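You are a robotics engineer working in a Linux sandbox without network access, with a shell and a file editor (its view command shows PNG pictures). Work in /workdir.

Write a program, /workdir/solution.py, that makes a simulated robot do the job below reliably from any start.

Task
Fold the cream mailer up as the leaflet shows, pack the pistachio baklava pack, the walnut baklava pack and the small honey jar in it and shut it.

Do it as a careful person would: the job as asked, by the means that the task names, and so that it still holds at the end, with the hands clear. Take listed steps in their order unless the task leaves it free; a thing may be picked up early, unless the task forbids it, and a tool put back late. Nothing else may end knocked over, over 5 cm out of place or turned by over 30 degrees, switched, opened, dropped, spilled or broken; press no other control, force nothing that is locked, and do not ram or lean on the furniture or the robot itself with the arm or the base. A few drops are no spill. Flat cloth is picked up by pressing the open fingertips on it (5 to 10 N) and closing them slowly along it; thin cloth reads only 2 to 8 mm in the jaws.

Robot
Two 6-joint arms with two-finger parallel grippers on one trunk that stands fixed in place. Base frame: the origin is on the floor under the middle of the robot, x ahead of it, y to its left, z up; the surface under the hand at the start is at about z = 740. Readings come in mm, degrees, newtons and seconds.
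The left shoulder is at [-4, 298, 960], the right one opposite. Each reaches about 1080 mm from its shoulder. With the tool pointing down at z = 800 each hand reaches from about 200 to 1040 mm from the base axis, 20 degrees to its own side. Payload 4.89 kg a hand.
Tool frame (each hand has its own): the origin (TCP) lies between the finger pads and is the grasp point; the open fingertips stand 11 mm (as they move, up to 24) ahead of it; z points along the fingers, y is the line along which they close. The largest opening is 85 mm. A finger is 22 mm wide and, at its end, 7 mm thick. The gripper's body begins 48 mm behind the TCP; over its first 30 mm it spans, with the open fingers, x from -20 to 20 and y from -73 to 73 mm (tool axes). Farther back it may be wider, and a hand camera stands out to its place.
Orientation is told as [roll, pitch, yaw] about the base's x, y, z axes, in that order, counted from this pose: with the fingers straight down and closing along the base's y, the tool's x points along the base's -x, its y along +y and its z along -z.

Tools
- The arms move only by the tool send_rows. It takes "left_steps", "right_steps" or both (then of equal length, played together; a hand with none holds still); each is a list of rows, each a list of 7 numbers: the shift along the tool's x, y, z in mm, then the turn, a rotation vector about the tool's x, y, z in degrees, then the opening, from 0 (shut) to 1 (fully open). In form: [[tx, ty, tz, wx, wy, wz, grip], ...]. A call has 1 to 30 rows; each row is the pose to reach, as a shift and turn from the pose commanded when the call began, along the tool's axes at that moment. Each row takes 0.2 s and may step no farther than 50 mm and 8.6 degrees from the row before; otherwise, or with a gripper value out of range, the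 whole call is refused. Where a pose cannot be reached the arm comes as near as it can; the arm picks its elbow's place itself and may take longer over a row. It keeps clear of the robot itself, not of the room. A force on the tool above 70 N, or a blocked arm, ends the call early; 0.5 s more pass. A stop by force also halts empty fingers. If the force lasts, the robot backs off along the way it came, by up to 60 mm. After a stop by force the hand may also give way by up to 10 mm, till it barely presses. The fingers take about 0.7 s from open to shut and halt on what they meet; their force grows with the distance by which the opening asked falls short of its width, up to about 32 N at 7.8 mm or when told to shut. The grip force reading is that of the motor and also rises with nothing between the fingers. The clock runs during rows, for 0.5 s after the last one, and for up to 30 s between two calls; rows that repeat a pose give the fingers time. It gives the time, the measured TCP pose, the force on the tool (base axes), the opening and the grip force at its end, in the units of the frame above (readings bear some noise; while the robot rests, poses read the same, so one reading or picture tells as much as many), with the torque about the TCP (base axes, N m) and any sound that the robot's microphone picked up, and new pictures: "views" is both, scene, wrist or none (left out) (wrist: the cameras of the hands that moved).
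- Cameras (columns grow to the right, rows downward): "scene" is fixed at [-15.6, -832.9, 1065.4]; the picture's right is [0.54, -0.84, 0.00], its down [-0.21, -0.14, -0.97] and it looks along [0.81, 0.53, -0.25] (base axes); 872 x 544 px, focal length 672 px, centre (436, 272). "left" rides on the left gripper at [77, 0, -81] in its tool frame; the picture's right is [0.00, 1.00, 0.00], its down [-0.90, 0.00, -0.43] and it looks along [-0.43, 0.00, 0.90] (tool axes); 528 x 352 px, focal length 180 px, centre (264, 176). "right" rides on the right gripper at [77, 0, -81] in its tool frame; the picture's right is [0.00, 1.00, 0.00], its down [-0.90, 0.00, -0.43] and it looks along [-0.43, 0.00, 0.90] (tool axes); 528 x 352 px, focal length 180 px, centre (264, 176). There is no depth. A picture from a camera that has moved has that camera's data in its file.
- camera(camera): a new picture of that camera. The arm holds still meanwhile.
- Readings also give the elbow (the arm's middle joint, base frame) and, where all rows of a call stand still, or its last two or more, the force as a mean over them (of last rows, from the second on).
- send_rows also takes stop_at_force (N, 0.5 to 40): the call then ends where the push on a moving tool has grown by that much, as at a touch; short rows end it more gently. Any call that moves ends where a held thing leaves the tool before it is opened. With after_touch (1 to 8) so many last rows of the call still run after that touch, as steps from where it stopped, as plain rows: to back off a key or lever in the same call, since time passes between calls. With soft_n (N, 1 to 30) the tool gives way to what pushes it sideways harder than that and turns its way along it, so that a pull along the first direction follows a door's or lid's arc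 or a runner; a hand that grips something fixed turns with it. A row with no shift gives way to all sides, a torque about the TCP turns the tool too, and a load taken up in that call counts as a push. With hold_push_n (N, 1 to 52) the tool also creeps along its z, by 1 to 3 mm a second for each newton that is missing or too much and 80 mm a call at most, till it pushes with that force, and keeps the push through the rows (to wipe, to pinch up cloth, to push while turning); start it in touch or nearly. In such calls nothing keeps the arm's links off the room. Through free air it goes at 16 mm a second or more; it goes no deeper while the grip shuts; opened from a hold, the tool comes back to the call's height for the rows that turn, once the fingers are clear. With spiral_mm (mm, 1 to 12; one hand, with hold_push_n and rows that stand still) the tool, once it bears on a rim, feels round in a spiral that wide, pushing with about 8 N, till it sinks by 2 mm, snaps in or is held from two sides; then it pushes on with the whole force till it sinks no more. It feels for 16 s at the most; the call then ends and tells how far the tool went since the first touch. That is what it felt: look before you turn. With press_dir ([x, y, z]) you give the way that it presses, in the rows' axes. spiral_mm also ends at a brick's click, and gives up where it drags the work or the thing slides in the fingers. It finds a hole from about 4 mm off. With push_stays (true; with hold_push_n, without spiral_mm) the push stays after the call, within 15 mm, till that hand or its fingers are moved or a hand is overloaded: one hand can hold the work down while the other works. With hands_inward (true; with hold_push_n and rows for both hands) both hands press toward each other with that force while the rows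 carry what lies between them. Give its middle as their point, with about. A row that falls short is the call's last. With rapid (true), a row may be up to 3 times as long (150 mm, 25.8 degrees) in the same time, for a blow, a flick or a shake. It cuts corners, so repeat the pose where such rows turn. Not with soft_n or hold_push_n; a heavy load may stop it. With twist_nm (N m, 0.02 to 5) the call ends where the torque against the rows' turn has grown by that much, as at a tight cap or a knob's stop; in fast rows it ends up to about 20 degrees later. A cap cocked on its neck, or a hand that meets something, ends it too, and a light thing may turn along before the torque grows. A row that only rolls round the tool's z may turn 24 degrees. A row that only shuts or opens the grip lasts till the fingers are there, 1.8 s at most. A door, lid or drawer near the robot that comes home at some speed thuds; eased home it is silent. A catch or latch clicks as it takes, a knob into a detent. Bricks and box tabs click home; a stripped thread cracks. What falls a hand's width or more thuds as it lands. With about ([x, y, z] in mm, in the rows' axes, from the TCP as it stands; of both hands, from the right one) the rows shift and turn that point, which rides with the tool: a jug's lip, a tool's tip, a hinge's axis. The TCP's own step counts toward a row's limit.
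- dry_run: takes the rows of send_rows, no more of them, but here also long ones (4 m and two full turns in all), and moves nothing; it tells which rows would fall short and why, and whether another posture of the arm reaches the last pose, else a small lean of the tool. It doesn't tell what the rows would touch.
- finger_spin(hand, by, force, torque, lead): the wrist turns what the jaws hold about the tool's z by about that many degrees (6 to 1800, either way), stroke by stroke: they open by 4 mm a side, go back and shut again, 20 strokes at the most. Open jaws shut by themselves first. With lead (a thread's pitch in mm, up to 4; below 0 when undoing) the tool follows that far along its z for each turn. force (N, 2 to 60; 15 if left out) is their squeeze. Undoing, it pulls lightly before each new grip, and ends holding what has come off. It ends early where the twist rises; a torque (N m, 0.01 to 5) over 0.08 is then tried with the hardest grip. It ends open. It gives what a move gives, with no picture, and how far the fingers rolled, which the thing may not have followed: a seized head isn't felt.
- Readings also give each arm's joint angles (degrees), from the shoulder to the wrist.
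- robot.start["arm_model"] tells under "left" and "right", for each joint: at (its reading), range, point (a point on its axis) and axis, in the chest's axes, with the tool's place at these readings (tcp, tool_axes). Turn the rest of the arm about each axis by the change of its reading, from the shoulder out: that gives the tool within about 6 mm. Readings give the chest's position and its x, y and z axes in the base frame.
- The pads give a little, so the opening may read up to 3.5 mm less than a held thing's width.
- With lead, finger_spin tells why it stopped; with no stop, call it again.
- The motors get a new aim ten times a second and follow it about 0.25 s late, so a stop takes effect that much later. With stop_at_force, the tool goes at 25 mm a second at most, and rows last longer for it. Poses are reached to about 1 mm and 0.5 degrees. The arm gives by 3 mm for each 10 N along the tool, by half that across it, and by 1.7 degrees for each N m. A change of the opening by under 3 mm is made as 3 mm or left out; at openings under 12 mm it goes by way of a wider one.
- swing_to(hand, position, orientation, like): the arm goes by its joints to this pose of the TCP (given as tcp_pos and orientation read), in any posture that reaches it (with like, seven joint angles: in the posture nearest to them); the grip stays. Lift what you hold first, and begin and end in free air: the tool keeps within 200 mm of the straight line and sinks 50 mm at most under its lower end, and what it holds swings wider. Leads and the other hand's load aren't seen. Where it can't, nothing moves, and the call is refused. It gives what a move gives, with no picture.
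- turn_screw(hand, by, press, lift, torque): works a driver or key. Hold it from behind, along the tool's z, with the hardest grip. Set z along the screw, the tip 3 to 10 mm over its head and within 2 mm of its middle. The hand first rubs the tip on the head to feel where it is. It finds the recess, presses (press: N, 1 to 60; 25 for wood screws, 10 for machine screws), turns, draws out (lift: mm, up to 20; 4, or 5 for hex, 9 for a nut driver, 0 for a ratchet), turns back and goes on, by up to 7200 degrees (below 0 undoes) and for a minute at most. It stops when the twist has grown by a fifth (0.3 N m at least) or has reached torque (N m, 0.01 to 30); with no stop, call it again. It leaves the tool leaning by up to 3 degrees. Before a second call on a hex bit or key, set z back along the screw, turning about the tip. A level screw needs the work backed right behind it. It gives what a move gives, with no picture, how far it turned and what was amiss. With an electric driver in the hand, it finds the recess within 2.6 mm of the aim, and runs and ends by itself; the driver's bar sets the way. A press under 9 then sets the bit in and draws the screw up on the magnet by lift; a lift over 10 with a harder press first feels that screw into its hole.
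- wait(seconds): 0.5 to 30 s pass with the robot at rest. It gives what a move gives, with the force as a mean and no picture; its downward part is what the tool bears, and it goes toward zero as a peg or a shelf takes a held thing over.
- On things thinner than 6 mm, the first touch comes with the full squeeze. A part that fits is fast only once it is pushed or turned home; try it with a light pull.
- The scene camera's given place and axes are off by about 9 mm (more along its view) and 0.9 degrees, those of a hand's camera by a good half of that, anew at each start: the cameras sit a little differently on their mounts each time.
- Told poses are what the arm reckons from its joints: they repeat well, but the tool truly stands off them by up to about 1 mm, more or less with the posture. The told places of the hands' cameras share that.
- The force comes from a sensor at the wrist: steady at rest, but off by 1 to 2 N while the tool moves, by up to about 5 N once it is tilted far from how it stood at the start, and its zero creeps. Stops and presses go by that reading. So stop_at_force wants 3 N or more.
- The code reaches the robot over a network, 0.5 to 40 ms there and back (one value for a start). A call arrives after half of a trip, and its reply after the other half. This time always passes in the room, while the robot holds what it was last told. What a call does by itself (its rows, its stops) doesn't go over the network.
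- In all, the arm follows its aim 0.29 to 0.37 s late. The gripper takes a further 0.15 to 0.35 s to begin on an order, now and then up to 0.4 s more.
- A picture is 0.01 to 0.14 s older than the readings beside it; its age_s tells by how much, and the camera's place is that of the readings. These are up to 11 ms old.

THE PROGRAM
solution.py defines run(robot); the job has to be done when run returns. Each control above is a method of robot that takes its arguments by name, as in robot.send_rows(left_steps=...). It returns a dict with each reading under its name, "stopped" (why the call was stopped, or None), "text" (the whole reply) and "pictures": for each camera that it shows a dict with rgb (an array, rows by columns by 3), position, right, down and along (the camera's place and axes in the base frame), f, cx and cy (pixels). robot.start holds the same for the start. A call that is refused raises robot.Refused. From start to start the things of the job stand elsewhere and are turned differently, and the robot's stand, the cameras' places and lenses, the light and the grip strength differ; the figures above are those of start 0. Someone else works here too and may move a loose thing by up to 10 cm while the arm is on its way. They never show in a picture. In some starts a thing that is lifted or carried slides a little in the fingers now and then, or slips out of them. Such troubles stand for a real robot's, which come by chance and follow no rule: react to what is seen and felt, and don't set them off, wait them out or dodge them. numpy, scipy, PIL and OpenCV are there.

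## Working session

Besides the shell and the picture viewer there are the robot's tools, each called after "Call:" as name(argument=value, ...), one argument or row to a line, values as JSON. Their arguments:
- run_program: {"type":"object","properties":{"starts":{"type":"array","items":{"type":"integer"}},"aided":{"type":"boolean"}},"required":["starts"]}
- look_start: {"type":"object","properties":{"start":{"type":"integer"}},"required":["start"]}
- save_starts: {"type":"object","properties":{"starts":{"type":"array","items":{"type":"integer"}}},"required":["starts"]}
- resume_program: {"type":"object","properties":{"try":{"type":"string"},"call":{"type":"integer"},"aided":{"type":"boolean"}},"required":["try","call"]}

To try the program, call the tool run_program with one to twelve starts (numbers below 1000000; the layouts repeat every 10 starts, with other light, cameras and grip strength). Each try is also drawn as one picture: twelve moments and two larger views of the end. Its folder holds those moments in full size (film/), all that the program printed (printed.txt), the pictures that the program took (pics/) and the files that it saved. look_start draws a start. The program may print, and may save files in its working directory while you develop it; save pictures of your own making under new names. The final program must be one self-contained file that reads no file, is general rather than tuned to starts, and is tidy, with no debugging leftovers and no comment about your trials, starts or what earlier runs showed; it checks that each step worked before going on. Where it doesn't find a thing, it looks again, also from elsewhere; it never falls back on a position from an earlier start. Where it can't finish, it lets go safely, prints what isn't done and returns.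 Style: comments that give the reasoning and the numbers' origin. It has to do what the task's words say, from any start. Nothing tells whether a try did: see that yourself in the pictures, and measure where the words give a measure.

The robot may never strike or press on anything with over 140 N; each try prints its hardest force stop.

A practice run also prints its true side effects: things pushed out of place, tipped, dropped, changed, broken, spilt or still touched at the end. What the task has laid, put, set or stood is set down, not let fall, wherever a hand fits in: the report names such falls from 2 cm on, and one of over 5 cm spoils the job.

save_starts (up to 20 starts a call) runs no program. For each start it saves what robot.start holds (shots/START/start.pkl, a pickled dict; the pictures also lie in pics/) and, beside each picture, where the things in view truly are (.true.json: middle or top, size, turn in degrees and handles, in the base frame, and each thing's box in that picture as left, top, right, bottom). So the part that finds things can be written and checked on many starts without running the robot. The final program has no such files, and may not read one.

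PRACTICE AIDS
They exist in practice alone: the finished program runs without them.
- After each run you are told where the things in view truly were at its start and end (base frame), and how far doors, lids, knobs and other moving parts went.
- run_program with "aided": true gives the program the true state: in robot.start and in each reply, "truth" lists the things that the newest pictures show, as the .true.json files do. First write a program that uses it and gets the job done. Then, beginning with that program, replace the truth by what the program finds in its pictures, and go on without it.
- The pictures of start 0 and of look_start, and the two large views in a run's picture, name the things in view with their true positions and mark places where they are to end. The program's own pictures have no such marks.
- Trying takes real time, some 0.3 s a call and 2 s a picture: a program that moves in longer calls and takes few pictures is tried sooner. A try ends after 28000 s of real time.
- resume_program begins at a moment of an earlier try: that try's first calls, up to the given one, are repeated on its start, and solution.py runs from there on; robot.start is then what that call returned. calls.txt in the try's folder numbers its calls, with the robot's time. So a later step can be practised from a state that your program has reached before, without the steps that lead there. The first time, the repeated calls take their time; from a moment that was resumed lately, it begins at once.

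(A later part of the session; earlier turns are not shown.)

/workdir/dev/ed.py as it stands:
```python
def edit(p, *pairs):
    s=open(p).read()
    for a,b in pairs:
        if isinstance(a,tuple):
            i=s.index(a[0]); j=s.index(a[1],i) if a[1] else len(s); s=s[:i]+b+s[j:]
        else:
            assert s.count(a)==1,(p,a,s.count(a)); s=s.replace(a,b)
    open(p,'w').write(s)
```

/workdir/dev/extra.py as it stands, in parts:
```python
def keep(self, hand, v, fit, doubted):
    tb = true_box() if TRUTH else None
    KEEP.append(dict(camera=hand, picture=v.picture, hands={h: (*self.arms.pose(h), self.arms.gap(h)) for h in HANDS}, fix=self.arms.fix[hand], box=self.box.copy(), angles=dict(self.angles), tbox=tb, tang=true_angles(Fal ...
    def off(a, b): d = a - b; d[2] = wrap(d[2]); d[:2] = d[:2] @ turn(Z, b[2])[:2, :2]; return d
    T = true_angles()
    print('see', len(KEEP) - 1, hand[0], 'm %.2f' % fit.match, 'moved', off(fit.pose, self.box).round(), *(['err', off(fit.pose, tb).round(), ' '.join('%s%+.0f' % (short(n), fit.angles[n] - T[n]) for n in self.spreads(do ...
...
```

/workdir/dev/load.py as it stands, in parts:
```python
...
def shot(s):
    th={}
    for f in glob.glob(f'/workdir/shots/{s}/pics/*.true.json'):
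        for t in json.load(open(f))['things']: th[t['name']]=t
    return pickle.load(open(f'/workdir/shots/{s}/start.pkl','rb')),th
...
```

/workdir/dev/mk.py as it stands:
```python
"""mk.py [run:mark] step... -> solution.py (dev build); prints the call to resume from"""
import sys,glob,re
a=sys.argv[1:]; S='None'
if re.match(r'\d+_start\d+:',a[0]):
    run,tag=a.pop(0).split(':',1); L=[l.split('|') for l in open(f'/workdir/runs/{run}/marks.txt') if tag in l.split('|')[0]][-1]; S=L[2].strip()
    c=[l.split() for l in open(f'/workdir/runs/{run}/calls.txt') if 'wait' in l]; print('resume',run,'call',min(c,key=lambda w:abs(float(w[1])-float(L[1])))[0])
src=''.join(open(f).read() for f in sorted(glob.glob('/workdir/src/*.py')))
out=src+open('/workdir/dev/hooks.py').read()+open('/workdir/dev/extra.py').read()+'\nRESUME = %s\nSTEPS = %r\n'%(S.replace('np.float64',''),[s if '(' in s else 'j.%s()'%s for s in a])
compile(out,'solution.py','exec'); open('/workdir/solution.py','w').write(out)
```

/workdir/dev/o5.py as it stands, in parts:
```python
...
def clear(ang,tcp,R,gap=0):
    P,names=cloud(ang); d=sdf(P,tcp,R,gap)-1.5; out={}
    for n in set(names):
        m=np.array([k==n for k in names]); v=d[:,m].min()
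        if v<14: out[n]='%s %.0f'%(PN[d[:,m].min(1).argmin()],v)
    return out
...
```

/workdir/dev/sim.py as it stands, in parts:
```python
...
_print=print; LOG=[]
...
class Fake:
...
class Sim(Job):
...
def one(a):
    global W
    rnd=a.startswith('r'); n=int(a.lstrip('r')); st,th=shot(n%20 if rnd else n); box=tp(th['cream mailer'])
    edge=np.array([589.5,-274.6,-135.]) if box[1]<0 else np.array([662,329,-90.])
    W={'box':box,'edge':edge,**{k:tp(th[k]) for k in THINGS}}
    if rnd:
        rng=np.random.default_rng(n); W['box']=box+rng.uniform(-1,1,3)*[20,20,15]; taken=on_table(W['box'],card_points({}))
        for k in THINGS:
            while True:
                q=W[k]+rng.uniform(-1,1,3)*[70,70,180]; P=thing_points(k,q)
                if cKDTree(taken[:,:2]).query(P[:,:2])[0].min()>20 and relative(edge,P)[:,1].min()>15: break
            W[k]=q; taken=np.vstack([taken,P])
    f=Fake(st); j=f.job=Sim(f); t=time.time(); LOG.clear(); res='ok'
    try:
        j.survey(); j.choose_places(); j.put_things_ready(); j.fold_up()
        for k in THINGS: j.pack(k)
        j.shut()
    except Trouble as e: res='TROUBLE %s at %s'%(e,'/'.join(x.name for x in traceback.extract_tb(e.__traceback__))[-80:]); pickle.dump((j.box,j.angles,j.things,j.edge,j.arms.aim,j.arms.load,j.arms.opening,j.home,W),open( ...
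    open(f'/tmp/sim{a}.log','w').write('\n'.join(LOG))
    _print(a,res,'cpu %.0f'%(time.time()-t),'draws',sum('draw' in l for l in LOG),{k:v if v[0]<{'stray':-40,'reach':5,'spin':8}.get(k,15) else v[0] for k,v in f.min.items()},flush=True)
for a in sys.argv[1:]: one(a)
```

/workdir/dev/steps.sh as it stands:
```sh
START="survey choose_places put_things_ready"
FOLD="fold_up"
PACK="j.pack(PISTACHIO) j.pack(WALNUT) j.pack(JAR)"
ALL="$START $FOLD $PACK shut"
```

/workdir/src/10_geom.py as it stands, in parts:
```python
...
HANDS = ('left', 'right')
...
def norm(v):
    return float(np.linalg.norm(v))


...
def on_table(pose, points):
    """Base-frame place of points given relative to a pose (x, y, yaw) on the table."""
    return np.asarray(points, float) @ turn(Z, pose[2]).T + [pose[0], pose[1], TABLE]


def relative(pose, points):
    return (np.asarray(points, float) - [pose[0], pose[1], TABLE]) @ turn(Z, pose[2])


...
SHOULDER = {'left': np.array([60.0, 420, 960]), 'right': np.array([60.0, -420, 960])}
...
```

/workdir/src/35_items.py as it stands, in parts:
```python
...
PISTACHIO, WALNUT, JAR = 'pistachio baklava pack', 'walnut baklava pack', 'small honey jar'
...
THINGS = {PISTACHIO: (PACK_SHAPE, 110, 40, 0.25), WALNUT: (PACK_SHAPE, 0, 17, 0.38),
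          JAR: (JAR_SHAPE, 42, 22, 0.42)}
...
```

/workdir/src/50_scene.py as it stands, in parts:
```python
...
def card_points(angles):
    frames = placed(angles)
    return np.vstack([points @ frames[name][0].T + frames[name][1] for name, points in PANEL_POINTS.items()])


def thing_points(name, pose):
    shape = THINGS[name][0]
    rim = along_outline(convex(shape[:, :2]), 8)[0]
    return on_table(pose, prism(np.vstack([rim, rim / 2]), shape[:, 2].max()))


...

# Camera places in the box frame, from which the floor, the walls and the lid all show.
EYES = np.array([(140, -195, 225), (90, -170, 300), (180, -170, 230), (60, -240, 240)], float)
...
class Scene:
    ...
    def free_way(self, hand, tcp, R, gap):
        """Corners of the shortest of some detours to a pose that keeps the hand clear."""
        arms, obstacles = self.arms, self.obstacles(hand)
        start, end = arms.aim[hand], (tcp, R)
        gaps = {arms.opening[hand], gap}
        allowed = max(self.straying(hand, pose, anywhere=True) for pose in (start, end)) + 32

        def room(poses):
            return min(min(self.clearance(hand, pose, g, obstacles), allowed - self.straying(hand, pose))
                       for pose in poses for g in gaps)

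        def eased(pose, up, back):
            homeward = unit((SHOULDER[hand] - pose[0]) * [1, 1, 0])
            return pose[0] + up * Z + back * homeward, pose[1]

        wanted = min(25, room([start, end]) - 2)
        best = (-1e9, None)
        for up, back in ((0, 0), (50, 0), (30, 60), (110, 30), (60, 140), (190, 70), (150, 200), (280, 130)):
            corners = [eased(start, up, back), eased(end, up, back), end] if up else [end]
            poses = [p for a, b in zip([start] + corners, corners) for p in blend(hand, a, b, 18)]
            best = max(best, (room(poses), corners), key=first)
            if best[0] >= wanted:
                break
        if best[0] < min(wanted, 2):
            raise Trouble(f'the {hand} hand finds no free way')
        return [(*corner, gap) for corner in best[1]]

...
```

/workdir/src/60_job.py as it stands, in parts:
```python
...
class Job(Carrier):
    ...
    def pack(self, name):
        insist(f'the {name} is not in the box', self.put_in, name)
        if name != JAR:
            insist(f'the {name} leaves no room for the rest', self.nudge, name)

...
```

Call:
run_program(
  starts=[21,22,24,25,27,29],
  aided=true,
)

```text
start 21: the program ran to its end; ended at 768 s after 341 calls; force stops 0; side effects: none; picture: runs/057_start21/film.png
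truly, at the start (base frame, mm): cream mailer middle [747.0, -359.0, 741.0], turned -119.0 degrees; pistachio baklava pack middle [940.0, -162.0, 754.0], turned 164.0 degrees; cream mailer inside top [750.0, -361.0, 743.0], turned -119.0 degrees; walnut baklava pack middle [988.0, -287.0, 754.0], turned -177.0 degrees; small honey jar middle [407.0, -549.0, 756.0], turned 0.0 degrees; cream mailer right front ear middle [616.0, -418.0, 741.0], turned to -0.0 degrees (shut 90.0, open 0.0); cream mailer right inner wall middle [654.0, -526.0, 741.0], turned to 0.0 degrees (shut 90.0, open 0.0); cream mailer right wall top middle [670.0, -497.0, 741.0], turned to 0.0 degrees (shut 90.0, open 0.0); cream mailer right outer wall middle [687.0, -468.0, 741.0], turned to -0.0 degrees (shut 90.0, open 0.0); cream mailer front wall middle [671.0, -317.0, 741.0], turned to 0.0 degrees (shut 90.0, open 0.0); cream mailer right back ear middle [766.0, -501.0, 741.0], turned to 0.0 degrees (shut 90.0, open 0.0); cream mailer left front ear middle [728.0, -217.0, 741.0], turned to -0.0 degrees (shut 90.0, open 0.0)
truly, at the end (base frame, mm): cream mailer middle [704.0, -322.0, 741.0], turned -106.0 degrees; pistachio baklava pack middle [717.0, -274.0, 757.0], turned 164.0 degrees; cream mailer inside top [707.0, -323.0, 743.0], turned -106.0 degrees; walnut baklava pack middle [701.0, -316.0, 757.0], turned 164.0 degrees; small honey jar middle [689.0, -367.0, 759.0], turned 106.0 degrees; cream mailer right wall top middle [679.0, -409.0, 802.0], turned to 92.5 degrees (shut 90.0, open 0.0); cream mailer front wall middle [649.0, -306.0, 772.0], turned to 89.5 degrees (shut 90.0, open 0.0); cream mailer tuck flap middle [652.0, -307.0, 771.0], turned to 88.1 degrees (shut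 90.0, open 0.0); cream mailer lid middle [704.0, -322.0, 800.0], turned to 91.5 degrees (shut 90.0, open 0.0); cream mailer right lid wing middle [682.0, -401.0, 778.0], turned to 89.0 degrees (shut 90.0, open 0.0); cream mailer right outer wall middle [678.0, -412.0, 772.0], turned to 89.6 degrees (shut 90.0, open 0.0); cream mailer right inner wall middle [680.0, -405.0, 772.0], turned to 86.8 degrees (shut 90.0, open 0.0); cream mailer left wall top middle [729.0, -235.0, 802.0], turned to 93.8 degrees (shut 90.0, open 0.0); cream mailer left lid wing middle [727.0, -243.0, 778.0], turned to 89.0 degrees (shut 90.0, open 0.0); cream mailer left inner wall middle [728.0, -239.0, 772.0], turned to 85.6 degrees (shut 90.0, open 0.0); cream mailer left outer wall middle [730.0, -232.0, 772.0], turned to 89.6 degrees (shut 90.0, open 0.0)
truly, parts that move: cream mailer right front ear turns from 90 (shut) to 0 (open) degrees: -0 at the start, -44.4 to 162.1 on the way, 89.5 at the end; cream mailer right inner wall turns from 90 (shut) to 0 (open) degrees: 0 at the start, -0.1 to 109.6 on the way, 86.8 at the end; cream mailer right wall top turns from 90 (shut) to 0 (open) degrees: 0 at the start, -0.1 to 98.7 on the way, 92.5 at the end; cream mailer right outer wall turns from 90 (shut) to 0 (open) degrees: -0 at the start, -0 to 90.4 on the way, 89.6 at the end; cream mailer front wall turns from 90 (shut) to 0 (open) degrees: 0 at the start, 0 to 150.9 on the way, 89.5 at the end; cream mailer right back ear turns from 90 (shut) to 0 (open) degrees: 0 at the start, -29.6 to 161.3 on the way, 89.5 at the end; cream mailer left front ear turns from 90 (shut) to 0 (open) degrees: -0 at the start, -44.4 to 163.1 on the way, 89.5 at the end; cream mailer back wall turns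 from 90 (shut) to 0 (open) degrees: -0 at the start, -1.5 to 147.4 on the way, 90.9 at the end

start 22: the program ran to its end; ended at 756 s after 323 calls; force stops 0; side effects: none; picture: runs/057_start22/film.png
truly, at the start (base frame, mm): cream mailer middle [796.0, 337.0, 741.0], turned -107.0 degrees; pistachio baklava pack middle [742.0, 548.0, 754.0], turned -100.0 degrees; cream mailer inside top [799.0, 336.0, 743.0], turned -107.0 degrees; walnut baklava pack middle [858.0, 596.0, 754.0], turned 177.0 degrees; small honey jar middle [963.0, -67.0, 756.0], turned 180.0 degrees; cream mailer front wall middle [713.0, 363.0, 741.0], turned to 0.0 degrees (shut 90.0, open 0.0); cream mailer right front ear middle [680.0, 253.0, 741.0], turned to -0.0 degrees (shut 90.0, open 0.0); cream mailer right inner wall middle [738.0, 155.0, 741.0], turned to 0.0 degrees (shut 90.0, open 0.0); cream mailer right wall top middle [748.0, 186.0, 741.0], turned to 0.0 degrees (shut 90.0, open 0.0); cream mailer left front ear middle [748.0, 472.0, 741.0], turned to -0.0 degrees (shut 90.0, open 0.0); cream mailer right outer wall middle [759.0, 219.0, 741.0], turned to -0.0 degrees (shut 90.0, open 0.0)
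truly, at the end (base frame, mm): cream mailer middle [767.0, 86.0, 741.0], turned -106.0 degrees; pistachio baklava pack middle [780.0, 131.0, 757.0], turned 164.0 degrees; cream mailer inside top [771.0, 84.0, 743.0], turned -106.0 degrees; walnut baklava pack middle [766.0, 89.0, 757.0], turned 164.0 degrees; small honey jar middle [748.0, 44.0, 759.0], turned -152.0 degrees; cream mailer front wall middle [712.0, 101.0, 772.0], turned to 89.5 degrees (shut 90.0, open 0.0); cream mailer tuck flap middle [715.0, 100.0, 771.0], turned to 88.1 degrees (shut 90.0, open 0.0); cream mailer left wall top middle [792.0, 172.0, 802.0], turned to 92.9 degrees (shut 90.0, open 0.0); cream mailer lid middle [767.0, 85.0, 800.0], turned to 91.5 degrees (shut 90.0, open 0.0); cream mailer left lid wing middle [790.0, 165.0, 778.0], turned to 89.0 degrees (shut 90.0, open 0.0); cream mailer left inner wall middle [791.0, 169.0, 772.0], turned to 86.4 degrees (shut 90.0, open 0.0); cream mailer left outer wall middle [793.0, 175.0, 772.0], turned to 89.6 degrees (shut 90.0, open 0.0); cream mailer right wall top middle [742.0, -1.0, 802.0], turned to 92.0 degrees (shut 90.0, open 0.0); cream mailer right outer wall middle [741.0, -4.0, 772.0], turned to 89.6 degrees (shut 90.0, open 0.0); cream mailer right lid wing middle [745.0, 6.0, 778.0], turned to 89.0 degrees (shut 90.0, open 0.0); cream mailer right inner wall middle [743.0, 3.0, 772.0], turned to 87.3 degrees (shut 90.0, open 0.0)
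truly, parts that move: cream mailer front wall turns from 90 (shut) to 0 (open) degrees: 0 at the start, 0 to 151.9 on the way, 89.5 at the end; cream mailer right front ear turns from 90 (shut) to 0 (open) degrees: -0 at the start, -48.3 to 164.5 on the way, 89.5 at the end; cream mailer right inner wall turns from 90 (shut) to 0 (open) degrees: 0 at the start, 0 to 110.6 on the way, 87.3 at the end; cream mailer right wall top turns from 90 (shut) to 0 (open) degrees: 0 at the start, 0 to 94.6 on the way, 92 at the end; cream mailer left front ear turns from 90 (shut) to 0 (open) degrees: -0 at the start, -48.3 to 166.4 on the way, 89.5 at the end; cream mailer right outer wall turns from 90 (shut) to 0 (open) degrees: -0 at the start, -0 to 90.4 on the way, 89.6 at the end; cream mailer left outer wall turns from 90 (shut) to 0 (open) degrees: -0 at the start, -0 to 90.4 on the way, 89.6 at the end; cream mailer right back ear turns from 90 (shut) to 0 (open) degrees: 0 at the start, -21.3 to 158.6 on the way, 89.5 at the end

start 24: the program ran to its end; ended at 774 s after 345 calls; force stops 0; side effects: none; picture: runs/057_start24/film.png
truly, at the start (base frame, mm): cream mailer middle [747.0, -294.0, 741.0], turned -159.0 degrees; pistachio baklava pack middle [946.0, -121.0, 754.0], turned 64.0 degrees; cream mailer inside top [748.0, -298.0, 743.0], turned -159.0 degrees; walnut baklava pack middle [1064.0, -195.0, 754.0], turned 4.0 degrees; small honey jar middle [574.0, -590.0, 756.0], turned 45.0 degrees; cream mailer front wall middle [716.0, -213.0, 741.0], turned to 0.0 degrees (shut 90.0, open 0.0); cream mailer right inner wall middle [568.0, -363.0, 741.0], turned to 0.0 degrees (shut 90.0, open 0.0); cream mailer right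 front ear middle [609.0, -255.0, 741.0], turned to -0.0 degrees (shut 90.0, open 0.0); cream mailer right back ear middle [670.0, -415.0, 741.0], turned to 0.0 degrees (shut 90.0, open 0.0); cream mailer right lid wing middle [711.0, -493.0, 741.0], turned to 0.0 degrees (shut 90.0, open 0.0); cream mailer right wall top middle [599.0, -351.0, 741.0], turned to 0.0 degrees (shut 90.0, open 0.0); cream mailer left front ear middle [823.0, -173.0, 741.0], turned to -0.0 degrees (shut 90.0, open 0.0); cream mailer right outer wall middle [631.0, -339.0, 741.0], turned to -0.0 degrees (shut 90.0, open 0.0); cream mailer lid middle [808.0, -455.0, 741.0], turned to -0.0 degrees (shut 90.0, open 0.0); cream mailer back wall middle [778.0, -376.0, 741.0], turned to -0.0 degrees (shut 90.0, open 0.0)
truly, at the end (base frame, mm): cream mailer middle [712.0, -315.0, 741.0], turned -105.0 degrees; pistachio baklava pack middle [723.0, -267.0, 757.0], turned -15.0 degrees; cream mailer inside top [716.0, -316.0, 743.0], turned -105.0 degrees; walnut baklava pack middle [710.0, -310.0, 757.0], turned -15.0 degrees; small honey jar middle [701.0, -357.0, 759.0], turned 124.0 degrees; cream mailer right wall top middle [688.0, -402.0, 802.0], turned to 91.1 degrees (shut 90.0, open 0.0); cream mailer front wall middle [658.0, -300.0, 772.0], turned to 89.5 degrees (shut 90.0, open 0.0); cream mailer tuck flap middle [660.0, -300.0, 771.0], turned to 88.1 degrees (shut 90.0, open 0.0); cream mailer lid middle [713.0, -315.0, 800.0], turned to 91.5 degrees (shut 90.0, open 0.0); cream mailer right lid wing middle [691.0, -394.0, 778.0], turned to 89.0 degrees (shut 90.0, open 0.0); cream mailer right outer wall middle [688.0, -405.0, 772.0], turned to 89.5 degrees (shut 90.0, open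 0.0); cream mailer right inner wall middle [689.0, -398.0, 772.0], turned to 88.2 degrees (shut 90.0, open 0.0); cream mailer left wall top middle [736.0, -228.0, 802.0], turned to 93.2 degrees (shut 90.0, open 0.0); cream mailer left lid wing middle [735.0, -235.0, 778.0], turned to 89.0 degrees (shut 90.0, open 0.0); cream mailer left inner wall middle [735.0, -231.0, 772.0], turned to 86.1 degrees (shut 90.0, open 0.0); cream mailer left outer wall middle [737.0, -224.0, 772.0], turned to 89.6 degrees (shut 90.0, open 0.0)
truly, parts that move: cream mailer front wall turns from 90 (shut) to 0 (open) degrees: 0 at the start, 0 to 153.1 on the way, 89.5 at the end; cream mailer right inner wall turns from 90 (shut) to 0 (open) degrees: 0 at the start, -0.2 to 110.3 on the way, 88.2 at the end; cream mailer right front ear turns from 90 (shut) to 0 (open) degrees: -0 at the start, -52.5 to 164.1 on the way, 89.5 at the end; cream mailer right back ear turns from 90 (shut) to 0 (open) degrees: 0 at the start, -28.6 to 160.1 on the way, 89.5 at the end; cream mailer right lid wing turns from 90 (shut) to 0 (open) degrees: 0 at the start, 0 to 92.8 on the way, 89 at the end; cream mailer right wall top turns from 90 (shut) to 0 (open) degrees: 0 at the start, 0 to 98.3 on the way, 91.1 at the end; cream mailer left front ear turns from 90 (shut) to 0 (open) degrees: -0 at the start, -52.5 to 163 on the way, 89.5 at the end; cream mailer right outer wall turns from 90 (shut) to 0 (open) degrees: -0 at the start, -0 to 90.4 on the way, 89.5 at the end

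start 25: the program ran to its end; ended at 809 s after 382 calls; force stops 0; side effects: none; picture: runs/057_start25/film.png
truly, at the start (base frame, mm): cream mailer middle [705.0, -354.0, 741.0], turned -163.0 degrees; pistachio baklava pack middle [904.0, -58.0, 754.0], turned 48.0 degrees; cream mailer inside top [706.0, -357.0, 743.0], turned -163.0 degrees; walnut baklava pack middle [941.0, -171.0, 754.0], turned 137.0 degrees; small honey jar middle [526.0, -590.0, 756.0], turned -117.0 degrees; cream mailer right inner wall middle [522.0, -411.0, 741.0], turned to 0.0 degrees (shut 90.0, open 0.0); cream mailer right wall top middle [554.0, -401.0, 741.0], turned to 0.0 degrees (shut 90.0, open 0.0); cream mailer right outer wall middle [586.0, -391.0, 741.0], turned to -0.0 degrees (shut 90.0, open 0.0); cream mailer right front ear middle [569.0, -306.0, 741.0], turned to -0.0 degrees (shut 90.0, open 0.0); cream mailer right back ear middle [621.0, -470.0, 741.0], turned to 0.0 degrees (shut 90.0, open 0.0); cream mailer right lid wing middle [657.0, -550.0, 741.0], turned to 0.0 degrees (shut 90.0, open 0.0); cream mailer front wall middle [679.0, -271.0, 741.0], turned to 0.0 degrees (shut 90.0, open 0.0); cream mailer back wall middle [731.0, -437.0, 741.0], turned to -0.0 degrees (shut 90.0, open 0.0); cream mailer lid middle [756.0, -518.0, 741.0], turned to -0.0 degrees (shut 90.0, open 0.0)
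truly, at the end (base frame, mm): cream mailer middle [716.0, -304.0, 741.0], turned -107.0 degrees; pistachio baklava pack middle [730.0, -257.0, 757.0], turned -17.0 degrees; cream mailer inside top [719.0, -305.0, 743.0], turned -107.0 degrees; walnut baklava pack middle [716.0, -300.0, 757.0], turned 163.0 degrees; small honey jar middle [702.0, -346.0, 759.0], turned -14.0 degrees; cream mailer right wall top middle [689.0, -390.0, 802.0], turned to 92.8 degrees (shut 90.0, open 0.0); cream mailer front wall middle [661.0, -287.0, 772.0], turned to 89.5 degrees (shut 90.0, open 0.0); cream mailer tuck flap middle [664.0, -288.0, 771.0], turned to 88.1 degrees (shut 90.0, open 0.0); cream mailer right lid wing middle [692.0, -383.0, 778.0], turned to 89.0 degrees (shut 90.0, open 0.0); cream mailer lid middle [716.0, -304.0, 800.0], turned to 91.5 degrees (shut 90.0, open 0.0); cream mailer right outer wall middle [688.0, -393.0, 772.0], turned to 89.6 degrees (shut 90.0, open 0.0); cream mailer right inner wall middle [690.0, -386.0, 772.0], turned to 86.5 degrees (shut 90.0, open 0.0); cream mailer left wall top middle [742.0, -218.0, 802.0], turned to 93.0 degrees (shut 90.0, open 0.0); cream mailer left lid wing middle [741.0, -225.0, 778.0], turned to 89.0 degrees (shut 90.0, open 0.0); cream mailer left inner wall middle [741.0, -221.0, 772.0], turned to 86.3 degrees (shut 90.0, open 0.0); cream mailer back wall middle [769.0, -320.0, 772.0], turned to 90.9 degrees (shut 90.0, open 0.0)
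truly, parts that move: cream mailer right inner wall turns from 90 (shut) to 0 (open) degrees: 0 at the start, -0.2 to 108.8 on the way, 86.5 at the end; cream mailer right wall top turns from 90 (shut) to 0 (open) degrees: 0 at the start, -0.1 to 98.6 on the way, 92.8 at the end; cream mailer right outer wall turns from 90 (shut) to 0 (open) degrees: -0 at the start, -0 to 90.4 on the way, 89.6 at the end; cream mailer right front ear turns from 90 (shut) to 0 (open) degrees: -0 at the start, -49.5 to 162.8 on the way, 89.5 at the end; cream mailer right back ear turns from 90 (shut) to 0 (open) degrees: 0 at the start, -28.7 to 161.2 on the way, 89.5 at the end; cream mailer right lid wing turns from 90 (shut) to 0 (open) degrees: 0 at the start, 0 to 92.7 on the way, 89 at the end; cream mailer front wall turns from 90 (shut) to 0 (open) degrees: 0 at the start, 0 to 152.2 on the way, 89.5 at the end; cream mailer back wall turns from 90 (shut) to 0 (open) degrees: -0 at the start, -1.5 to 147.2 on the way, 90.9 at the end

start 27: the program ran to its end; ended at 710 s after 296 calls; force stops 0; side effects: none; picture: runs/057_start27/film.png
truly, at the start (base frame, mm): cream mailer middle [787.0, 249.0, 741.0], turned -83.0 degrees; pistachio baklava pack middle [735.0, 582.0, 754.0], turned -75.0 degrees; cream mailer inside top [791.0, 250.0, 743.0], turned -83.0 degrees; walnut baklava pack middle [901.0, 619.0, 754.0], turned -10.0 degrees; small honey jar middle [741.0, -57.0, 756.0], turned -45.0 degrees; cream mailer right front ear middle [717.0, 124.0, 741.0], turned to -0.0 degrees (shut 90.0, open 0.0); cream mailer right inner wall middle [811.0, 60.0, 741.0], turned to 0.0 degrees (shut 90.0, open 0.0); cream mailer right wall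 top middle [807.0, 93.0, 741.0], turned to 0.0 degrees (shut 90.0, open 0.0); cream mailer right outer wall middle [803.0, 126.0, 741.0], turned to -0.0 degrees (shut 90.0, open 0.0); cream mailer left inner wall middle [763.0, 439.0, 741.0], turned to 0.0 degrees (shut 90.0, open 0.0); cream mailer front wall middle [701.0, 238.0, 741.0], turned to 0.0 degrees (shut 90.0, open 0.0); cream mailer left front ear middle [688.0, 352.0, 741.0], turned to -0.0 degrees (shut 90.0, open 0.0); cream mailer left wall top middle [767.0, 406.0, 741.0], turned to 0.0 degrees (shut 90.0, open 0.0); cream mailer left outer wall middle [772.0, 372.0, 741.0], turned to -0.0 degrees (shut 90.0, open 0.0); cream mailer right back ear middle [887.0, 146.0, 741.0], turned to 0.0 degrees (shut 90.0, open 0.0)
truly, at the end (base frame, mm): cream mailer middle [696.0, 185.0, 741.0], turned -90.0 degrees; cream mailer front wall middle [639.0, 185.0, 772.0], turned to 89.5 degrees (shut 90.0, open 0.0); cream mailer left wall top middle [695.0, 275.0, 802.0], turned to 92.6 degrees (shut 90.0, open 0.0); cream mailer tuck flap middle [642.0, 185.0, 771.0], turned to 88.1 degrees (shut 90.0, open 0.0); cream mailer lid middle [696.0, 185.0, 800.0], turned to 91.5 degrees (shut 90.0, open 0.0); cream mailer left lid wing middle [696.0, 267.0, 778.0], turned to 89.0 degrees (shut 90.0, open 0.0); cream mailer left inner wall middle [695.0, 271.0, 772.0], turned to 86.7 degrees (shut 90.0, open 0.0); cream mailer left outer wall middle [695.0, 278.0, 772.0], turned to 89.6 degrees (shut 90.0, open 0.0); cream mailer right wall top middle [696.0, 95.0, 802.0], turned to 93.5 degrees (shut 90.0, open 0.0); cream mailer right inner wall middle [696.0, 99.0, 772.0], turned to 85.8 degrees (shut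 90.0, open 0.0); cream mailer right outer wall middle [696.0, 91.0, 772.0], turned to 89.6 degrees (shut 90.0, open 0.0)
truly, parts that move: cream mailer right front ear turns from 90 (shut) to 0 (open) degrees: -0 at the start, -45 to 163.4 on the way, 89.5 at the end; cream mailer right inner wall turns from 90 (shut) to 0 (open) degrees: 0 at the start, 0 to 109.8 on the way, 85.8 at the end; cream mailer right wall top turns from 90 (shut) to 0 (open) degrees: 0 at the start, 0 to 99.1 on the way, 93.5 at the end; cream mailer right outer wall turns from 90 (shut) to 0 (open) degrees: -0 at the start, -0 to 90.4 on the way, 89.6 at the end; cream mailer left inner wall turns from 90 (shut) to 0 (open) degrees: 0 at the start, 0 to 110.6 on the way, 86.7 at the end; cream mailer front wall turns from 90 (shut) to 0 (open) degrees: 0 at the start, 0 to 151 on the way, 89.5 at the end; cream mailer left front ear turns from 90 (shut) to 0 (open) degrees: -0 at the start, -45 to 162.5 on the way, 89.5 at the end; cream mailer left wall top turns from 90 (shut) to 0 (open) degrees: 0 at the start, -0.1 to 98.4 on the way, 92.6 at the end

start 29: the program ran to its end; ended at 462 s after 189 calls; force stops 0; side effects: none; picture: runs/057_start29/film.png
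truly, at the start (base frame, mm): cream mailer middle [746.0, 281.0, 741.0], turned -82.0 degrees; pistachio baklava pack middle [931.0, 489.0, 754.0], turned 4.0 degrees; cream mailer inside top [750.0, 281.0, 743.0], turned -82.0 degrees; walnut baklava pack middle [735.0, 563.0, 754.0], turned 151.0 degrees; small honey jar middle [735.0, 10.0, 756.0], turned -177.0 degrees; cream mailer right front ear middle [677.0, 155.0, 741.0], turned to -0.0 degrees (shut 90.0, open 0.0); cream mailer right inner wall middle [772.0, 92.0, 741.0], turned to 0.0 degrees (shut 90.0, open 0.0); cream mailer right wall top middle [767.0, 125.0, 741.0], turned to 0.0 degrees (shut 90.0, open 0.0); cream mailer right outer wall middle [763.0, 158.0, 741.0], turned to -0.0 degrees (shut 90.0, open 0.0); cream mailer front wall middle [660.0, 269.0, 741.0], turned to 0.0 degrees (shut 90.0, open 0.0); cream mailer left front ear middle [645.0, 383.0, 741.0], turned to -0.0 degrees (shut 90.0, open 0.0); cream mailer right back ear middle [846.0, 179.0, 741.0], turned to 0.0 degrees (shut 90.0, open 0.0); cream mailer left wall top middle [724.0, 437.0, 741.0], turned to 0.0 degrees (shut 90.0, open 0.0); cream mailer left inner wall middle [719.0, 470.0, 741.0], turned to 0.0 degrees (shut 90.0, open 0.0); cream mailer left outer wall middle [728.0, 404.0, 741.0], turned to -0.0 degrees (shut 90.0, open 0.0); cream mailer back wall middle [832.0, 293.0, 741.0], turned to -0.0 degrees (shut 90.0, open 0.0)
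truly, at the end (base frame, mm): cream mailer middle [689.0, 251.0, 741.0], turned -90.0 degrees; pistachio baklava pack middle [931.0, 489.0, 754.0], turned 5.0 degrees; walnut baklava pack middle [735.0, 563.0, 754.0], turned 151.0 degrees; small honey jar middle [735.0, 10.0, 756.0], turned -177.0 degrees; cream mailer front wall middle [632.0, 251.0, 772.0], turned to 89.3 degrees (shut 90.0, open 0.0); cream mailer left wall top middle [689.0, 341.0, 802.0], turned to 91.5 degrees (shut 90.0, open 0.0); cream mailer tuck flap middle [766.0, 251.0, 938.0], turned to -0.0 degrees (shut 90.0, open 0.0); cream mailer left lid wing middle [751.0, 355.0, 858.0], turned to 8.0 degrees (shut 90.0, open 0.0); cream mailer left inner wall middle [689.0, 337.0, 772.0], turned to 87.8 degrees (shut 90.0, open 0.0); cream mailer left outer wall middle [689.0, 344.0, 772.0], turned to 89.5 degrees (shut 90.0, open 0.0); cream mailer lid middle [754.0, 251.0, 857.0], turned to -7.5 degrees (shut 90.0, open 0.0); cream mailer right wall top middle [689.0, 161.0, 802.0], turned to 93.1 degrees (shut 90.0, open 0.0); cream mailer left back ear middle [721.0, 341.0, 771.0], turned to 89.5 degrees (shut 90.0, open 0.0); cream mailer right outer wall middle [689.0, 157.0, 772.0], turned to 89.6 degrees (shut 90.0, open 0.0); cream mailer right lid wing middle [754.0, 146.0, 858.0], turned to 0.0 degrees (shut 90.0, open 0.0); cream mailer back wall middle [746.0, 251.0, 772.0], turned to 89.3 degrees (shut 90.0, open 0.0)
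truly, parts that move: cream mailer right front ear turns from 90 (shut) to 0 (open) degrees: -0 at the start, -34.2 to 163.7 on the way, 89.5 at the end; cream mailer right inner wall turns from 90 (shut) to 0 (open) degrees: 0 at the start, 0 to 107 on the way, 86.2 at the end; cream mailer right wall top turns from 90 (shut) to 0 (open) degrees: 0 at the start, 0 to 98.9 on the way, 93.1 at the end; cream mailer right outer wall turns from 90 (shut) to 0 (open) degrees: -0 at the start, -0 to 90.4 on the way, 89.6 at the end; cream mailer front wall turns from 90 (shut) to 0 (open) degrees: 0 at the start, 0 to 148.4 on the way, 89.3 at the end; cream mailer left front ear turns from 90 (shut) to 0 (open) degrees: -0 at the start, -34.2 to 163.4 on the way, 89.5 at the end; cream mailer right back ear turns from 90 (shut) to 0 (open) degrees: 0 at the start, -27.9 to 158.3 on the way, 89.5 at the end; cream mailer left wall top turns from 90 (shut) to 0 (open) degrees: 0 at the start, 0 to 98.6 on the way, 91.5 at the end
TROUBLE j.pack(PISTACHIO) the left hand finds no free way
```

```bash
cd /workdir; for s in 21 22 24 25 27 29; do echo "--- $s"; grep -v "^see\|^ready\|^place\|^==\|changed by as much\|click\|^  seen\|^  to\|^gripped\|^wings\|^lowered\|^bend\|^toggle\|^tucked\|^held\|  peak\|^pinched" runs/057_start$s/log.txt | cut -c1-110 | sed 's/np.float64//; s/; the commanded.*//; s/baklava pack //' | awk '{printf "%s | ", $0} END {print ""}' | sed 's/  */ /g'; done
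```

```text
--- 21
 pick pistachio right 28.408193062696014 [ 0.2 -0. -1. ] | gap 44.0 28.4 | held 0 off (tool) [1.6 0.6 0.4] tilt 0 | down [0. 0.7 1. ] [0.2 0.5 1.2] | pick walnut right 49.55264728543535 [ 0.5 0. -0.9] | gap 37.4 0.1 | pick walnut right 21.859795582107765 [ 0.5 0. -0.9] | gap 44.0 28.4 | held 1 off (tool) [ 1.9 0.3 -1.3] tilt 0 | down [0.4 0.2 0.5] [ 0.1 -0.5 2. ] | edge [-102.5 -188.5] | edge [-11.4 1.8] | edge [-1.2 1.2] | edge [ 1.8 16.6] | ! stopped in row 3 (right hand): the held thing left the tool | edge [-1. 0.1] | rolled L -0.1 -1.2 29.9 R -2.3 1.3 3.0 | [ 0. -1. 0.] oR=90 tR=99 iR=60 | ! stopped in row 20 (left hand): the held thing left the tool | rolled L 2.6 -0.4 6.2 R 0.2 -1.6 31.3 | [0. 1. 0.] feL=90 oL=90 tL=99 iL=60 | pick pistachio right 69.73982284723488 [ 0. 0. -1.] | gap 44.0 27.9 | held 17 off (tool) [ 0.8 -0.3 -0.5] tilt 0 | down [-0.1 -0.5 0.2] [0.6 0. 0.3] | inside 19 pist ('0.94', array([-17. , 5.7])) true [-17.5 -0.5 17. ] | inside 21 pist ('0.93', array([-48.2, 5.2])) true [-47.3 -1.3 17. ] | pick walnut right 48.65606550290278 [ 0.4 -0.2 -0.9] | gap 44.0 24.7 | held 22 off (tool) [ 2.1 -0.5 -1.9] tilt 0 | down [-0.6 -0.5 -0.3] [0.3 0. 1.7] | inside 24 waln ('0.89', array([18.7, 3.7])) true [19.7 -4. 17. ] | inside 26 waln ('0.92', array([-5.2, 0.9])) true [-5.3 -3.5 17. ] | pick small honey jar right 68.35484437574603 [ 0. 0. -1.] | gap 41.4 20.7 | held 27 off (tool) [ 2.3 0. -0.4] tilt 0 | down [ 0. -0.6 0. ] [0.7 0.1 0.1] | inside 29 smal ('0.59', array([46.8, 0.5])) true [45.6 -0.2 19. ] | 
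--- 22
 pick pistachio left 30.283091469001103 [ 0. 0. -1.] | gap 44.4 29.7 | held 0 off (tool) [-0.3 -0.1 0.2] tilt 0 | down [ 0.3 -0.1 0.3] [ 0. -0.2 0.1] | pick small honey jar left 29.735103567976566 [ 0.6 -0.4 -0.7] | gap 35.3 0.2 | pick small honey jar right 8.120957232936306 [ 0.6 0.4 -0.7] | gap 41.5 24.6 | held 1 off (tool) [-0.5 0.1 0.6] tilt 0 | down [0.6 0.3 0.1] [-0.5 -1.6 -0.5] | edge [-154.4 -61.4] | ! stopped in row 3 (left hand): the held thing left the tool | edge [3.9 0.9] | edge [10.5 13.6] | ! stopped in row 3 (left hand): the held thing left the tool | edge [1.1 3.4] | ! stopped in row 20 (right hand): the held thing left the tool | rolled L 0.6 -2.9 30.4 R -0.3 0.5 0.5 | [0. 1. 0.] iR=67 tR=93 oR=90 back=85 | ! stopped in row 20 (left hand): the held thing left the tool | rolled L -0.3 -0.9 3.1 R 1.3 -3.2 30.1 | [-2. 2. -1.] feL=92 oL=90 beL=90 tL=99 iL=60 | pick pistachio left 31.297075108788867 [ 0. 0. -1.] | gap 43.9 29.9 | held 17 off (tool) [-3.1 0.2 2.8] tilt 1 | down [0.9 0.3 3.7] [0.7 0. 0.8] | inside 19 pist ('0.97', array([-18.4, 5.8])) true [-18.9 1.1 17. ] | inside 21 pist ('0.93', array([-43.4, 7.8])) true [-43. 1.9 17. ] | pick walnut left 31.044504008510067 [ 0. 0. -1.] | gap 43.9 30.0 | held 22 off (tool) [ 0.4 -0.3 -0.3] tilt 0 | down [ 0.3 -0.5 0.1] [0.4 0. 1. ] | inside 24 waln ('0.95', array([17.7, 3.6])) true [17.7 -0.4 17. ] | inside 26 waln ('0.96', array([-2.4, 2.4])) true [-3.2 0.2 17. ] | pick small honey jar right 27.442933723165748 [ 0.2 -0. -1. ] | gap 41.5 24.3 | held 27 off (tool) [ 0.7 -0. 0.5] tilt 0 | down [-0.2 -0.1 0.7] [-0.5 0. 1. ] | inside 29 smal ('0.55', array([44.6, -0.8])) true [43.9 -2.5 19. ] | 
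--- 24
 pick pistachio right 53.86325423786346 [ 0.2 0.4 -0.9] | gap 36.8 0.1 | pick pistachio right 5.877017493878007 [ 0.3 0.5 -0.8] | gap 43.9 30.6 | held 0 off (tool) [ 0.7 -0.5 0.4] tilt 0 | down [0.2 0.4 0.5] [-0.3 1.9 3.3] | pick walnut right 12.012761785159675 [ 0.6 0. -0.8] | gap 43.9 30.3 | held 1 off (tool) [ 1.2 -0.2 1.4] tilt 0 | down [ 0.5 -0.5 1.2] [-0.4 1.4 2.6] | pick small honey jar right 62.96025249756579 [ 0.2 -0.3 -0.9] | gap 41.6 22.8 | held 2 off (tool) [ 0.8 0.6 -0.6] tilt 0 | down [ 0.9 0.3 -0.5] [2. 0.8 0.2] | edge [-171.9 -37.5] | ! stopped in row 3 (right hand): the held thing left the tool | edge [-1.6 0.2] | ! stopped in row 5 (left hand): the held thing left the tool | edge [7.3 9.6] | ! stopped in row 3 (right hand): the held thing left the tool | edge [2.2 0.7] | ! stopped in row 20 (right hand): the held thing left the tool | rolled L 1.9 -2.3 30.3 R -3.8 -0.9 1.0 | [-2. 0. 0.] iR=61 tR=98 oR=90 | rolled L 3.0 -0.5 3.7 R 1.4 -2.3 30.0 | [0. 1. 0.] feL=90 oL=90 tL=99 iL=60 | pick pistachio right 69.75663255042082 [ 0. 0. -1.] | gap 43.9 30.1 | held 18 off (tool) [ 0.1 -0.2 0.7] tilt 0 | down [ 0. -0.1 0.7] [ 1.5 -0.3 1.3] | inside 20 pist ('0.94', array([-17.5, 3.8])) true [-18.2 -1.8 17. ] | inside 22 pist ('0.91', array([-45.4, 3.3])) true [-44.1 -1.5 17. ] | pick walnut right 45.12120183264232 [ 0.4 -0.2 -0.9] | gap 43.9 30.5 | held 23 off (tool) [3.6 0.3 3.6] tilt 3 | down [-0.1 0.5 6.7] [0.5 1.2 3. ] | inside 25 waln ('0.95', array([18.3, 1.9])) true [18. -1.4 17. ] | inside 27 waln ('0.92', array([-3.1, 3. ])) true [-4.6 -2.3 17. ] | pick small honey jar right 31.307563957285886 [ 0. 0. -1.] | gap 41.6 22.9 | held 28 off (tool) [ 0.2 -0.2 0.7] tilt 0 | down [-0.4 -0.2 0.7] [0.5 0.1 2.2] | inside 30 smal ('0.59', array([44.8, -0.6]))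 true [44.6 -1.2 19. ] | 
--- 25
 pick pistachio right 28.226789073282344 [ 0.1 0.1 -1. ] | gap 44.0 23.2 | held 0 off (tool) [-0.1 -0.2 -0.2] tilt 0 | down [ 0. -0.6 -0.4] [ 0.1 -0.2 0.7] | pick walnut right 25.153918729771664 [ 0.3 -0.2 -0.9] | gap 44.0 23.8 | held 1 off (tool) [ 0.5 -1.1 -0.8] tilt 0 | down [ 1.2 -0.2 -0.5] [ 0.5 -0.1 1.4] | edge [-201.1 -44.2] | ! stopped in row 4 (right hand): the held thing left the tool | edge [-31.8 5.7] | ! stopped in row 3 (right hand): the held thing left the tool | edge [-7.8 3. ] | edge [-4.4 1.7] | edge [-2.8 0.7] | edge [ 1.1 13.6] | edge [-0.5 -0.9] | ! stopped in row 20 (right hand): the held thing left the tool | rolled L 1.2 -2.2 29.9 R 0.0 -0.1 4.3 | [2. 0. 0.] iR=60 tR=99 oR=90 | rolled L 3.0 0.7 1.8 R 2.8 -1.8 30.4 | [-1. 1. 0.] oL=90 tL=99 iL=60 | pick pistachio right 31.237871654776335 [ 0. 0. -1.] | gap 44.0 23.0 | held 17 off (tool) [ 0.5 -0.8 0.8] tilt 0 | down [-0.4 0.5 0.9] [-0.1 -0.4 1.8] | inside 19 pist ('0.96', array([-18.1, 3.4])) true [-18.4 -0.8 17. ] | inside 21 pist ('0.95', array([-44.7, 5.3])) true [-44.6 0.5 17. ] | pick walnut right 31.184929611527917 [ 0. 0. -1.] | gap 44.0 23.1 | held 22 off (tool) [ 1.5 -0.4 1.1] tilt 0 | down [ 0.5 -0.2 1.1] [-0.7 -0.5 1.3] | inside 24 waln ('0.95', array([17.5, 2.6])) true [17. -1.7 17. ] | inside 26 waln ('0.95', array([-3.5, 2.5])) true [-4.1 -0.1 17. ] | pick small honey jar right 31.386114995277946 [ 0. 0. -1.] | gap 41.6 18.7 | held 27 off (tool) [1.9 0.2 0.1] tilt 0 | down [ 0.1 -0.1 0.4] [-1.1 -0.5 1.8] | inside 29 smal ('0.56', array([44.6, -0. ])) true [43.7 -0.7 19. ] | 
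--- 27
edge [-125.9 -163.8] | edge [0.3 0.4] | edge [14.4 3.4] | ! stopped in row 3 (left hand): the held thing left the tool | edge [-0.1 -2.3] | rolled L 2.6 0.8 1.6 R 0.3 -1.7 31.3 | [0. 0. 0.] oL=90 tL=98 iL=61 | rolled L 0.8 -3.7 32.0 R -1.7 -0.6 1.8 | [0. 2. 0.] iR=60 tR=99 oR=90 | pick pistachio left 68.40436529881778 [ 0. 0. -1.] | gap 44.0 24.9 | held 15 off (tool) [1.2 0.1 7. ] tilt 1 | down [0.1 0.1 7.9] [0.2 0.6 1. ] | inside 17 pist ('0.95', array([18.1, 4.3])) true [17. -2. 17.] | inside 19 pist ('0.92', array([39.6, 5.2])) true [38. -0.7 17. ] | inside 21 pist ('0.94', array([50. , 5.5])) true [49. -0.9 17. ] | pick walnut left 66.35707256911489 [ 0.2 -0. -1. ] | gap 44.0 24.8 | held 22 off (tool) [2.6 0.4 5.7] tilt 2 | down [-0.1 0.6 7.1] [ 0.2 -0.7 0.7] | inside 24 waln ('0.94', array([-18.1, 3.5])) true [-19. -0.7 17. ] | inside 26 waln ('0.94', array([4.8, 3.6])) true [ 6. -0.1 17. ] | pick small honey jar left 44.15847895554412 [ 0.2 -0. -1. ] | gap 41.1 17.8 | held 27 off (tool) [ 0.6 -0. -0.4] tilt 0 | down [-0.3 -0.1 0.4] [-0.7 -0.4 0.7] | inside 29 smal ('0.55', array([-44.3, -1.4])) true [-43. -2.8 19. ] | 
--- 29
edge [ -82.7 -124.3] | ! stopped in row 3 (left hand): the held thing left the tool | edge [ 2.5 -0.2] | ! stopped in row 5 (right hand): the held thing left the tool | edge [14.9 4.2] | ! stopped in row 3 (left hand): the held thing left the tool | edge [ 0.3 -1.7] | rolled L 1.8 2.0 3.9 R -0.8 -1.7 30.2 | [1. 1. 0.] oL=90 tL=99 iL=61 | rolled L 1.1 -2.3 31.5 R -4.2 -0.5 4.5 | [-2. 2. -1.] feR=91 iR=60 tR=99 oR=90 beR=90 | pick pistachio left 66.88007400510045 [ 0.2 0. -1. ] | gap 44.0 37.6 | TROUBLE j.pack(PISTACHIO) the left hand finds no free way | held 15 off (tool) [ 0.2 -0.6 -0.6] tilt 0 | down [ 0.3 0. -0. ] [ 1. -0.5 1.1] | 
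```

```bash
cd /workdir && grep -v "^see" runs/057_start29/log.txt | tail -8 | cut -c1-160; head -8 runs/057_start29/log.txt | cut -c1-150; cat > /tmp/d29.py <<'E'
import sys; sys.argv=['x']
exec(open('/workdir/dev/sim.py').read())
L=[l.split('|') for l in open('/workdir/runs/057_start29/marks.txt') if 'fold_up' in l][-1]; S=eval(L[2].replace('np.float64',''))
st,th=shot(29); f=Fake(st); j=f.job=Sim(f)
j.box=np.array(S['box']); j.angles=S['angles']; j.edge=np.array(S['edge']); j.side=S['side']; j.things={n:np.array(p) for n,p in S['things'].items()}; j.folding_place,j.packing_place=map(np.array,S['places'])
W={'box':j.box,'edge':j.edge,**j.things}
K=pickle.load(open('/workdir/runs/057_start29/keep.pkl','rb')); j.box=[k for k in K if 'fit' in k][-1]['fit'][0]
try: j.pack(PISTACHIO)
except Trouble as e: _print(e)
_print('\n'.join(LOG))
E
python3 /tmp/d29.py
```

```text
== j.fold_up() 403.0
  pick pistachio baklava pack left 66.88007400510045 [ 0.2  0.  -1. ]
  seen (array([931.6, 489.9,   4.5]), np.float64(0.9522585086351765)) [ 1.3  2.3 -3. ]
  gap 44.0 37.6
TROUBLE j.pack(PISTACHIO) the left hand finds no free way
  held 15 off (tool) [ 0.2 -0.6 -0.6] tilt 0
   ! stopped in row 6 (left hand): the force on the tool changed by as much as was asked; the commanded pose now lies on the row's line, as far along as the too
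  down [ 0.3  0.  -0. ] [ 1.  -0.5  1.1]
== j.survey() 24.7
place (array([642.8, 251.6, -90. ]), -1) (np.float64(58.38342043932679), np.float64(14.336552752596976))
place (array([687.3, 251.6, -90. ]), -1) (80.0, 40)
== j.choose_places() 26.5
ready? pistachio baklava pack 66.88007400510045
ready? walnut baklava pack 30.495819623584527
ready? small honey jar 61.93348095994746
== j.put_things_ready() 28.9
  from [927.7 487.3 814.6] [ 0.2  0.  -1. ] to [685.6 233.9 857.6] [ 0.2 -0.  -1. ] spins 6 -4 other [ 360.5  -98.6 1030. ] box [688.4 251.9 -90.6]
    0 0 arm/hand/reach/stray/all [ 64.6   0.  415.6  -0.    0. ] [0.3 0.5 0.  0.  0.5] ends -0.0 -0.0
    50 0 arm/hand/reach/stray/all [103.9   0.  336.6  -0.    0. ] [0.3 0.5 0.1 0.  0.5] ends -0.0 -0.0
    110 30 arm/hand/reach/stray/all [103.8   0.  374.3  -0.    0. ] [0.  0.5 0.  0.  0.5] ends -0.0 -0.0
    190 70 arm/hand/reach/stray/all [103.6  43.9 380.4  -0.  -13.9] [0.  1.  0.  0.  0.7] ends -0.0 -0.0
    150 200 arm/hand/reach/stray/all [  99.7   43.9  417.    -0.  -138.5] [0.  1.  0.  0.  0.7] ends -0.0 -0.0
    280 130 arm/hand/reach/stray/all [103.3  43.9 386.1  -0.  -71.4] [0.  1.  0.  0.  0.6] ends -0.0 -0.0
the left hand finds no free way
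  pick pistachio baklava pack left 66.88011274468182 [ 0.2  0.  -1. ]
  seen (array([930.3, 487.6,   7.5]), 0.9) [0. 0. 0.]
  gap 44.0 0
```

```bash
cd /workdir && cat > /tmp/e.py <<'E'
exec(open('dev/ed.py').read())
edit('src/50_scene.py',
("""        for up, back in ((0, 0), (50, 0), (30, 60), (110, 30), (60, 140), (190, 70), (150, 200), (280, 130)):
            corners = [eased(start, up, back), eased(end, up, back), end] if up else [end]
""","""        for (at_start, at_end), (up, back) in product(product((1, 0), repeat=2), DETOURS):
            corners = [eased(start, up, back * at_start), eased(end, up, back * at_end), end] if up else [end]
"""),
("# Camera places in the box frame,","""# (up, back toward the shoulder), shortest first; the upright lid is 230 mm high.
DETOURS = ((0, 0), (50, 0), (30, 60), (110, 30), (60, 140), (190, 70), (150, 200), (280, 130))

# Camera places in the box frame,"""))
edit('dev/sim.py',
(("        rng=np.random","    f=Fake"),"""        rng=np.random.default_rng(n); U=rng.uniform
        def at(x,y,a): return np.r_[on_table(edge,[x,y,0])[:2],edge[2]+a]
        while True:
            W['box']=at(U(-100,90),U(80,175),U(-30,30)); taken=on_table(W['box'],card_points({}))
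            if relative(edge,taken)[:,1].min()>-60: break
        for k in THINGS:
            while True:
                q=at(U(200,440)*(1 if k==JAR else -1),U(60,310),U(-180,180)); P=thing_points(k,q)
                if cKDTree(taken[:,:2]).query(P[:,:2])[0].min()>20 and relative(edge,P)[:,1].min()>15 and min(norm(q[:2]-SHOULDER[h][:2]) for h in HANDS)<1055: break
            W[k]=q; taken=np.vstack([taken,P])
        LOG.append(str({k:relative(edge,on_table(p,0*Z))[:2].round() for k,p in W.items()}))
"""),
("t=time.time(); LOG.clear(); res","t=time.time(); res"),("    global W\n","    global W\n    LOG.clear()\n"),
("{'stray':-40,'reach':5,'spin':8}","{'stray':-400,'reach':5,'spin':8}"))
E
python3 /tmp/e.py; python3 /tmp/d29.py | tail -5 | cut -c1-150;  . dev/steps.sh; python3 dev/mk.py $ALL; (python3 dev/sim.py $(seq -f 'r%g' 100 139) > /tmp/a.txt 2>&1 &) 
```

```text
  pick pistachio baklava pack left 66.88011274468182 [ 0.2  0.  -1. ]
  seen (array([930.3, 487.6,   7.5]), 0.9) [0. 0. 0.]
  gap 44.0 0
  down [ 0.  0. -4.] [ 0.  0. 30.]
```

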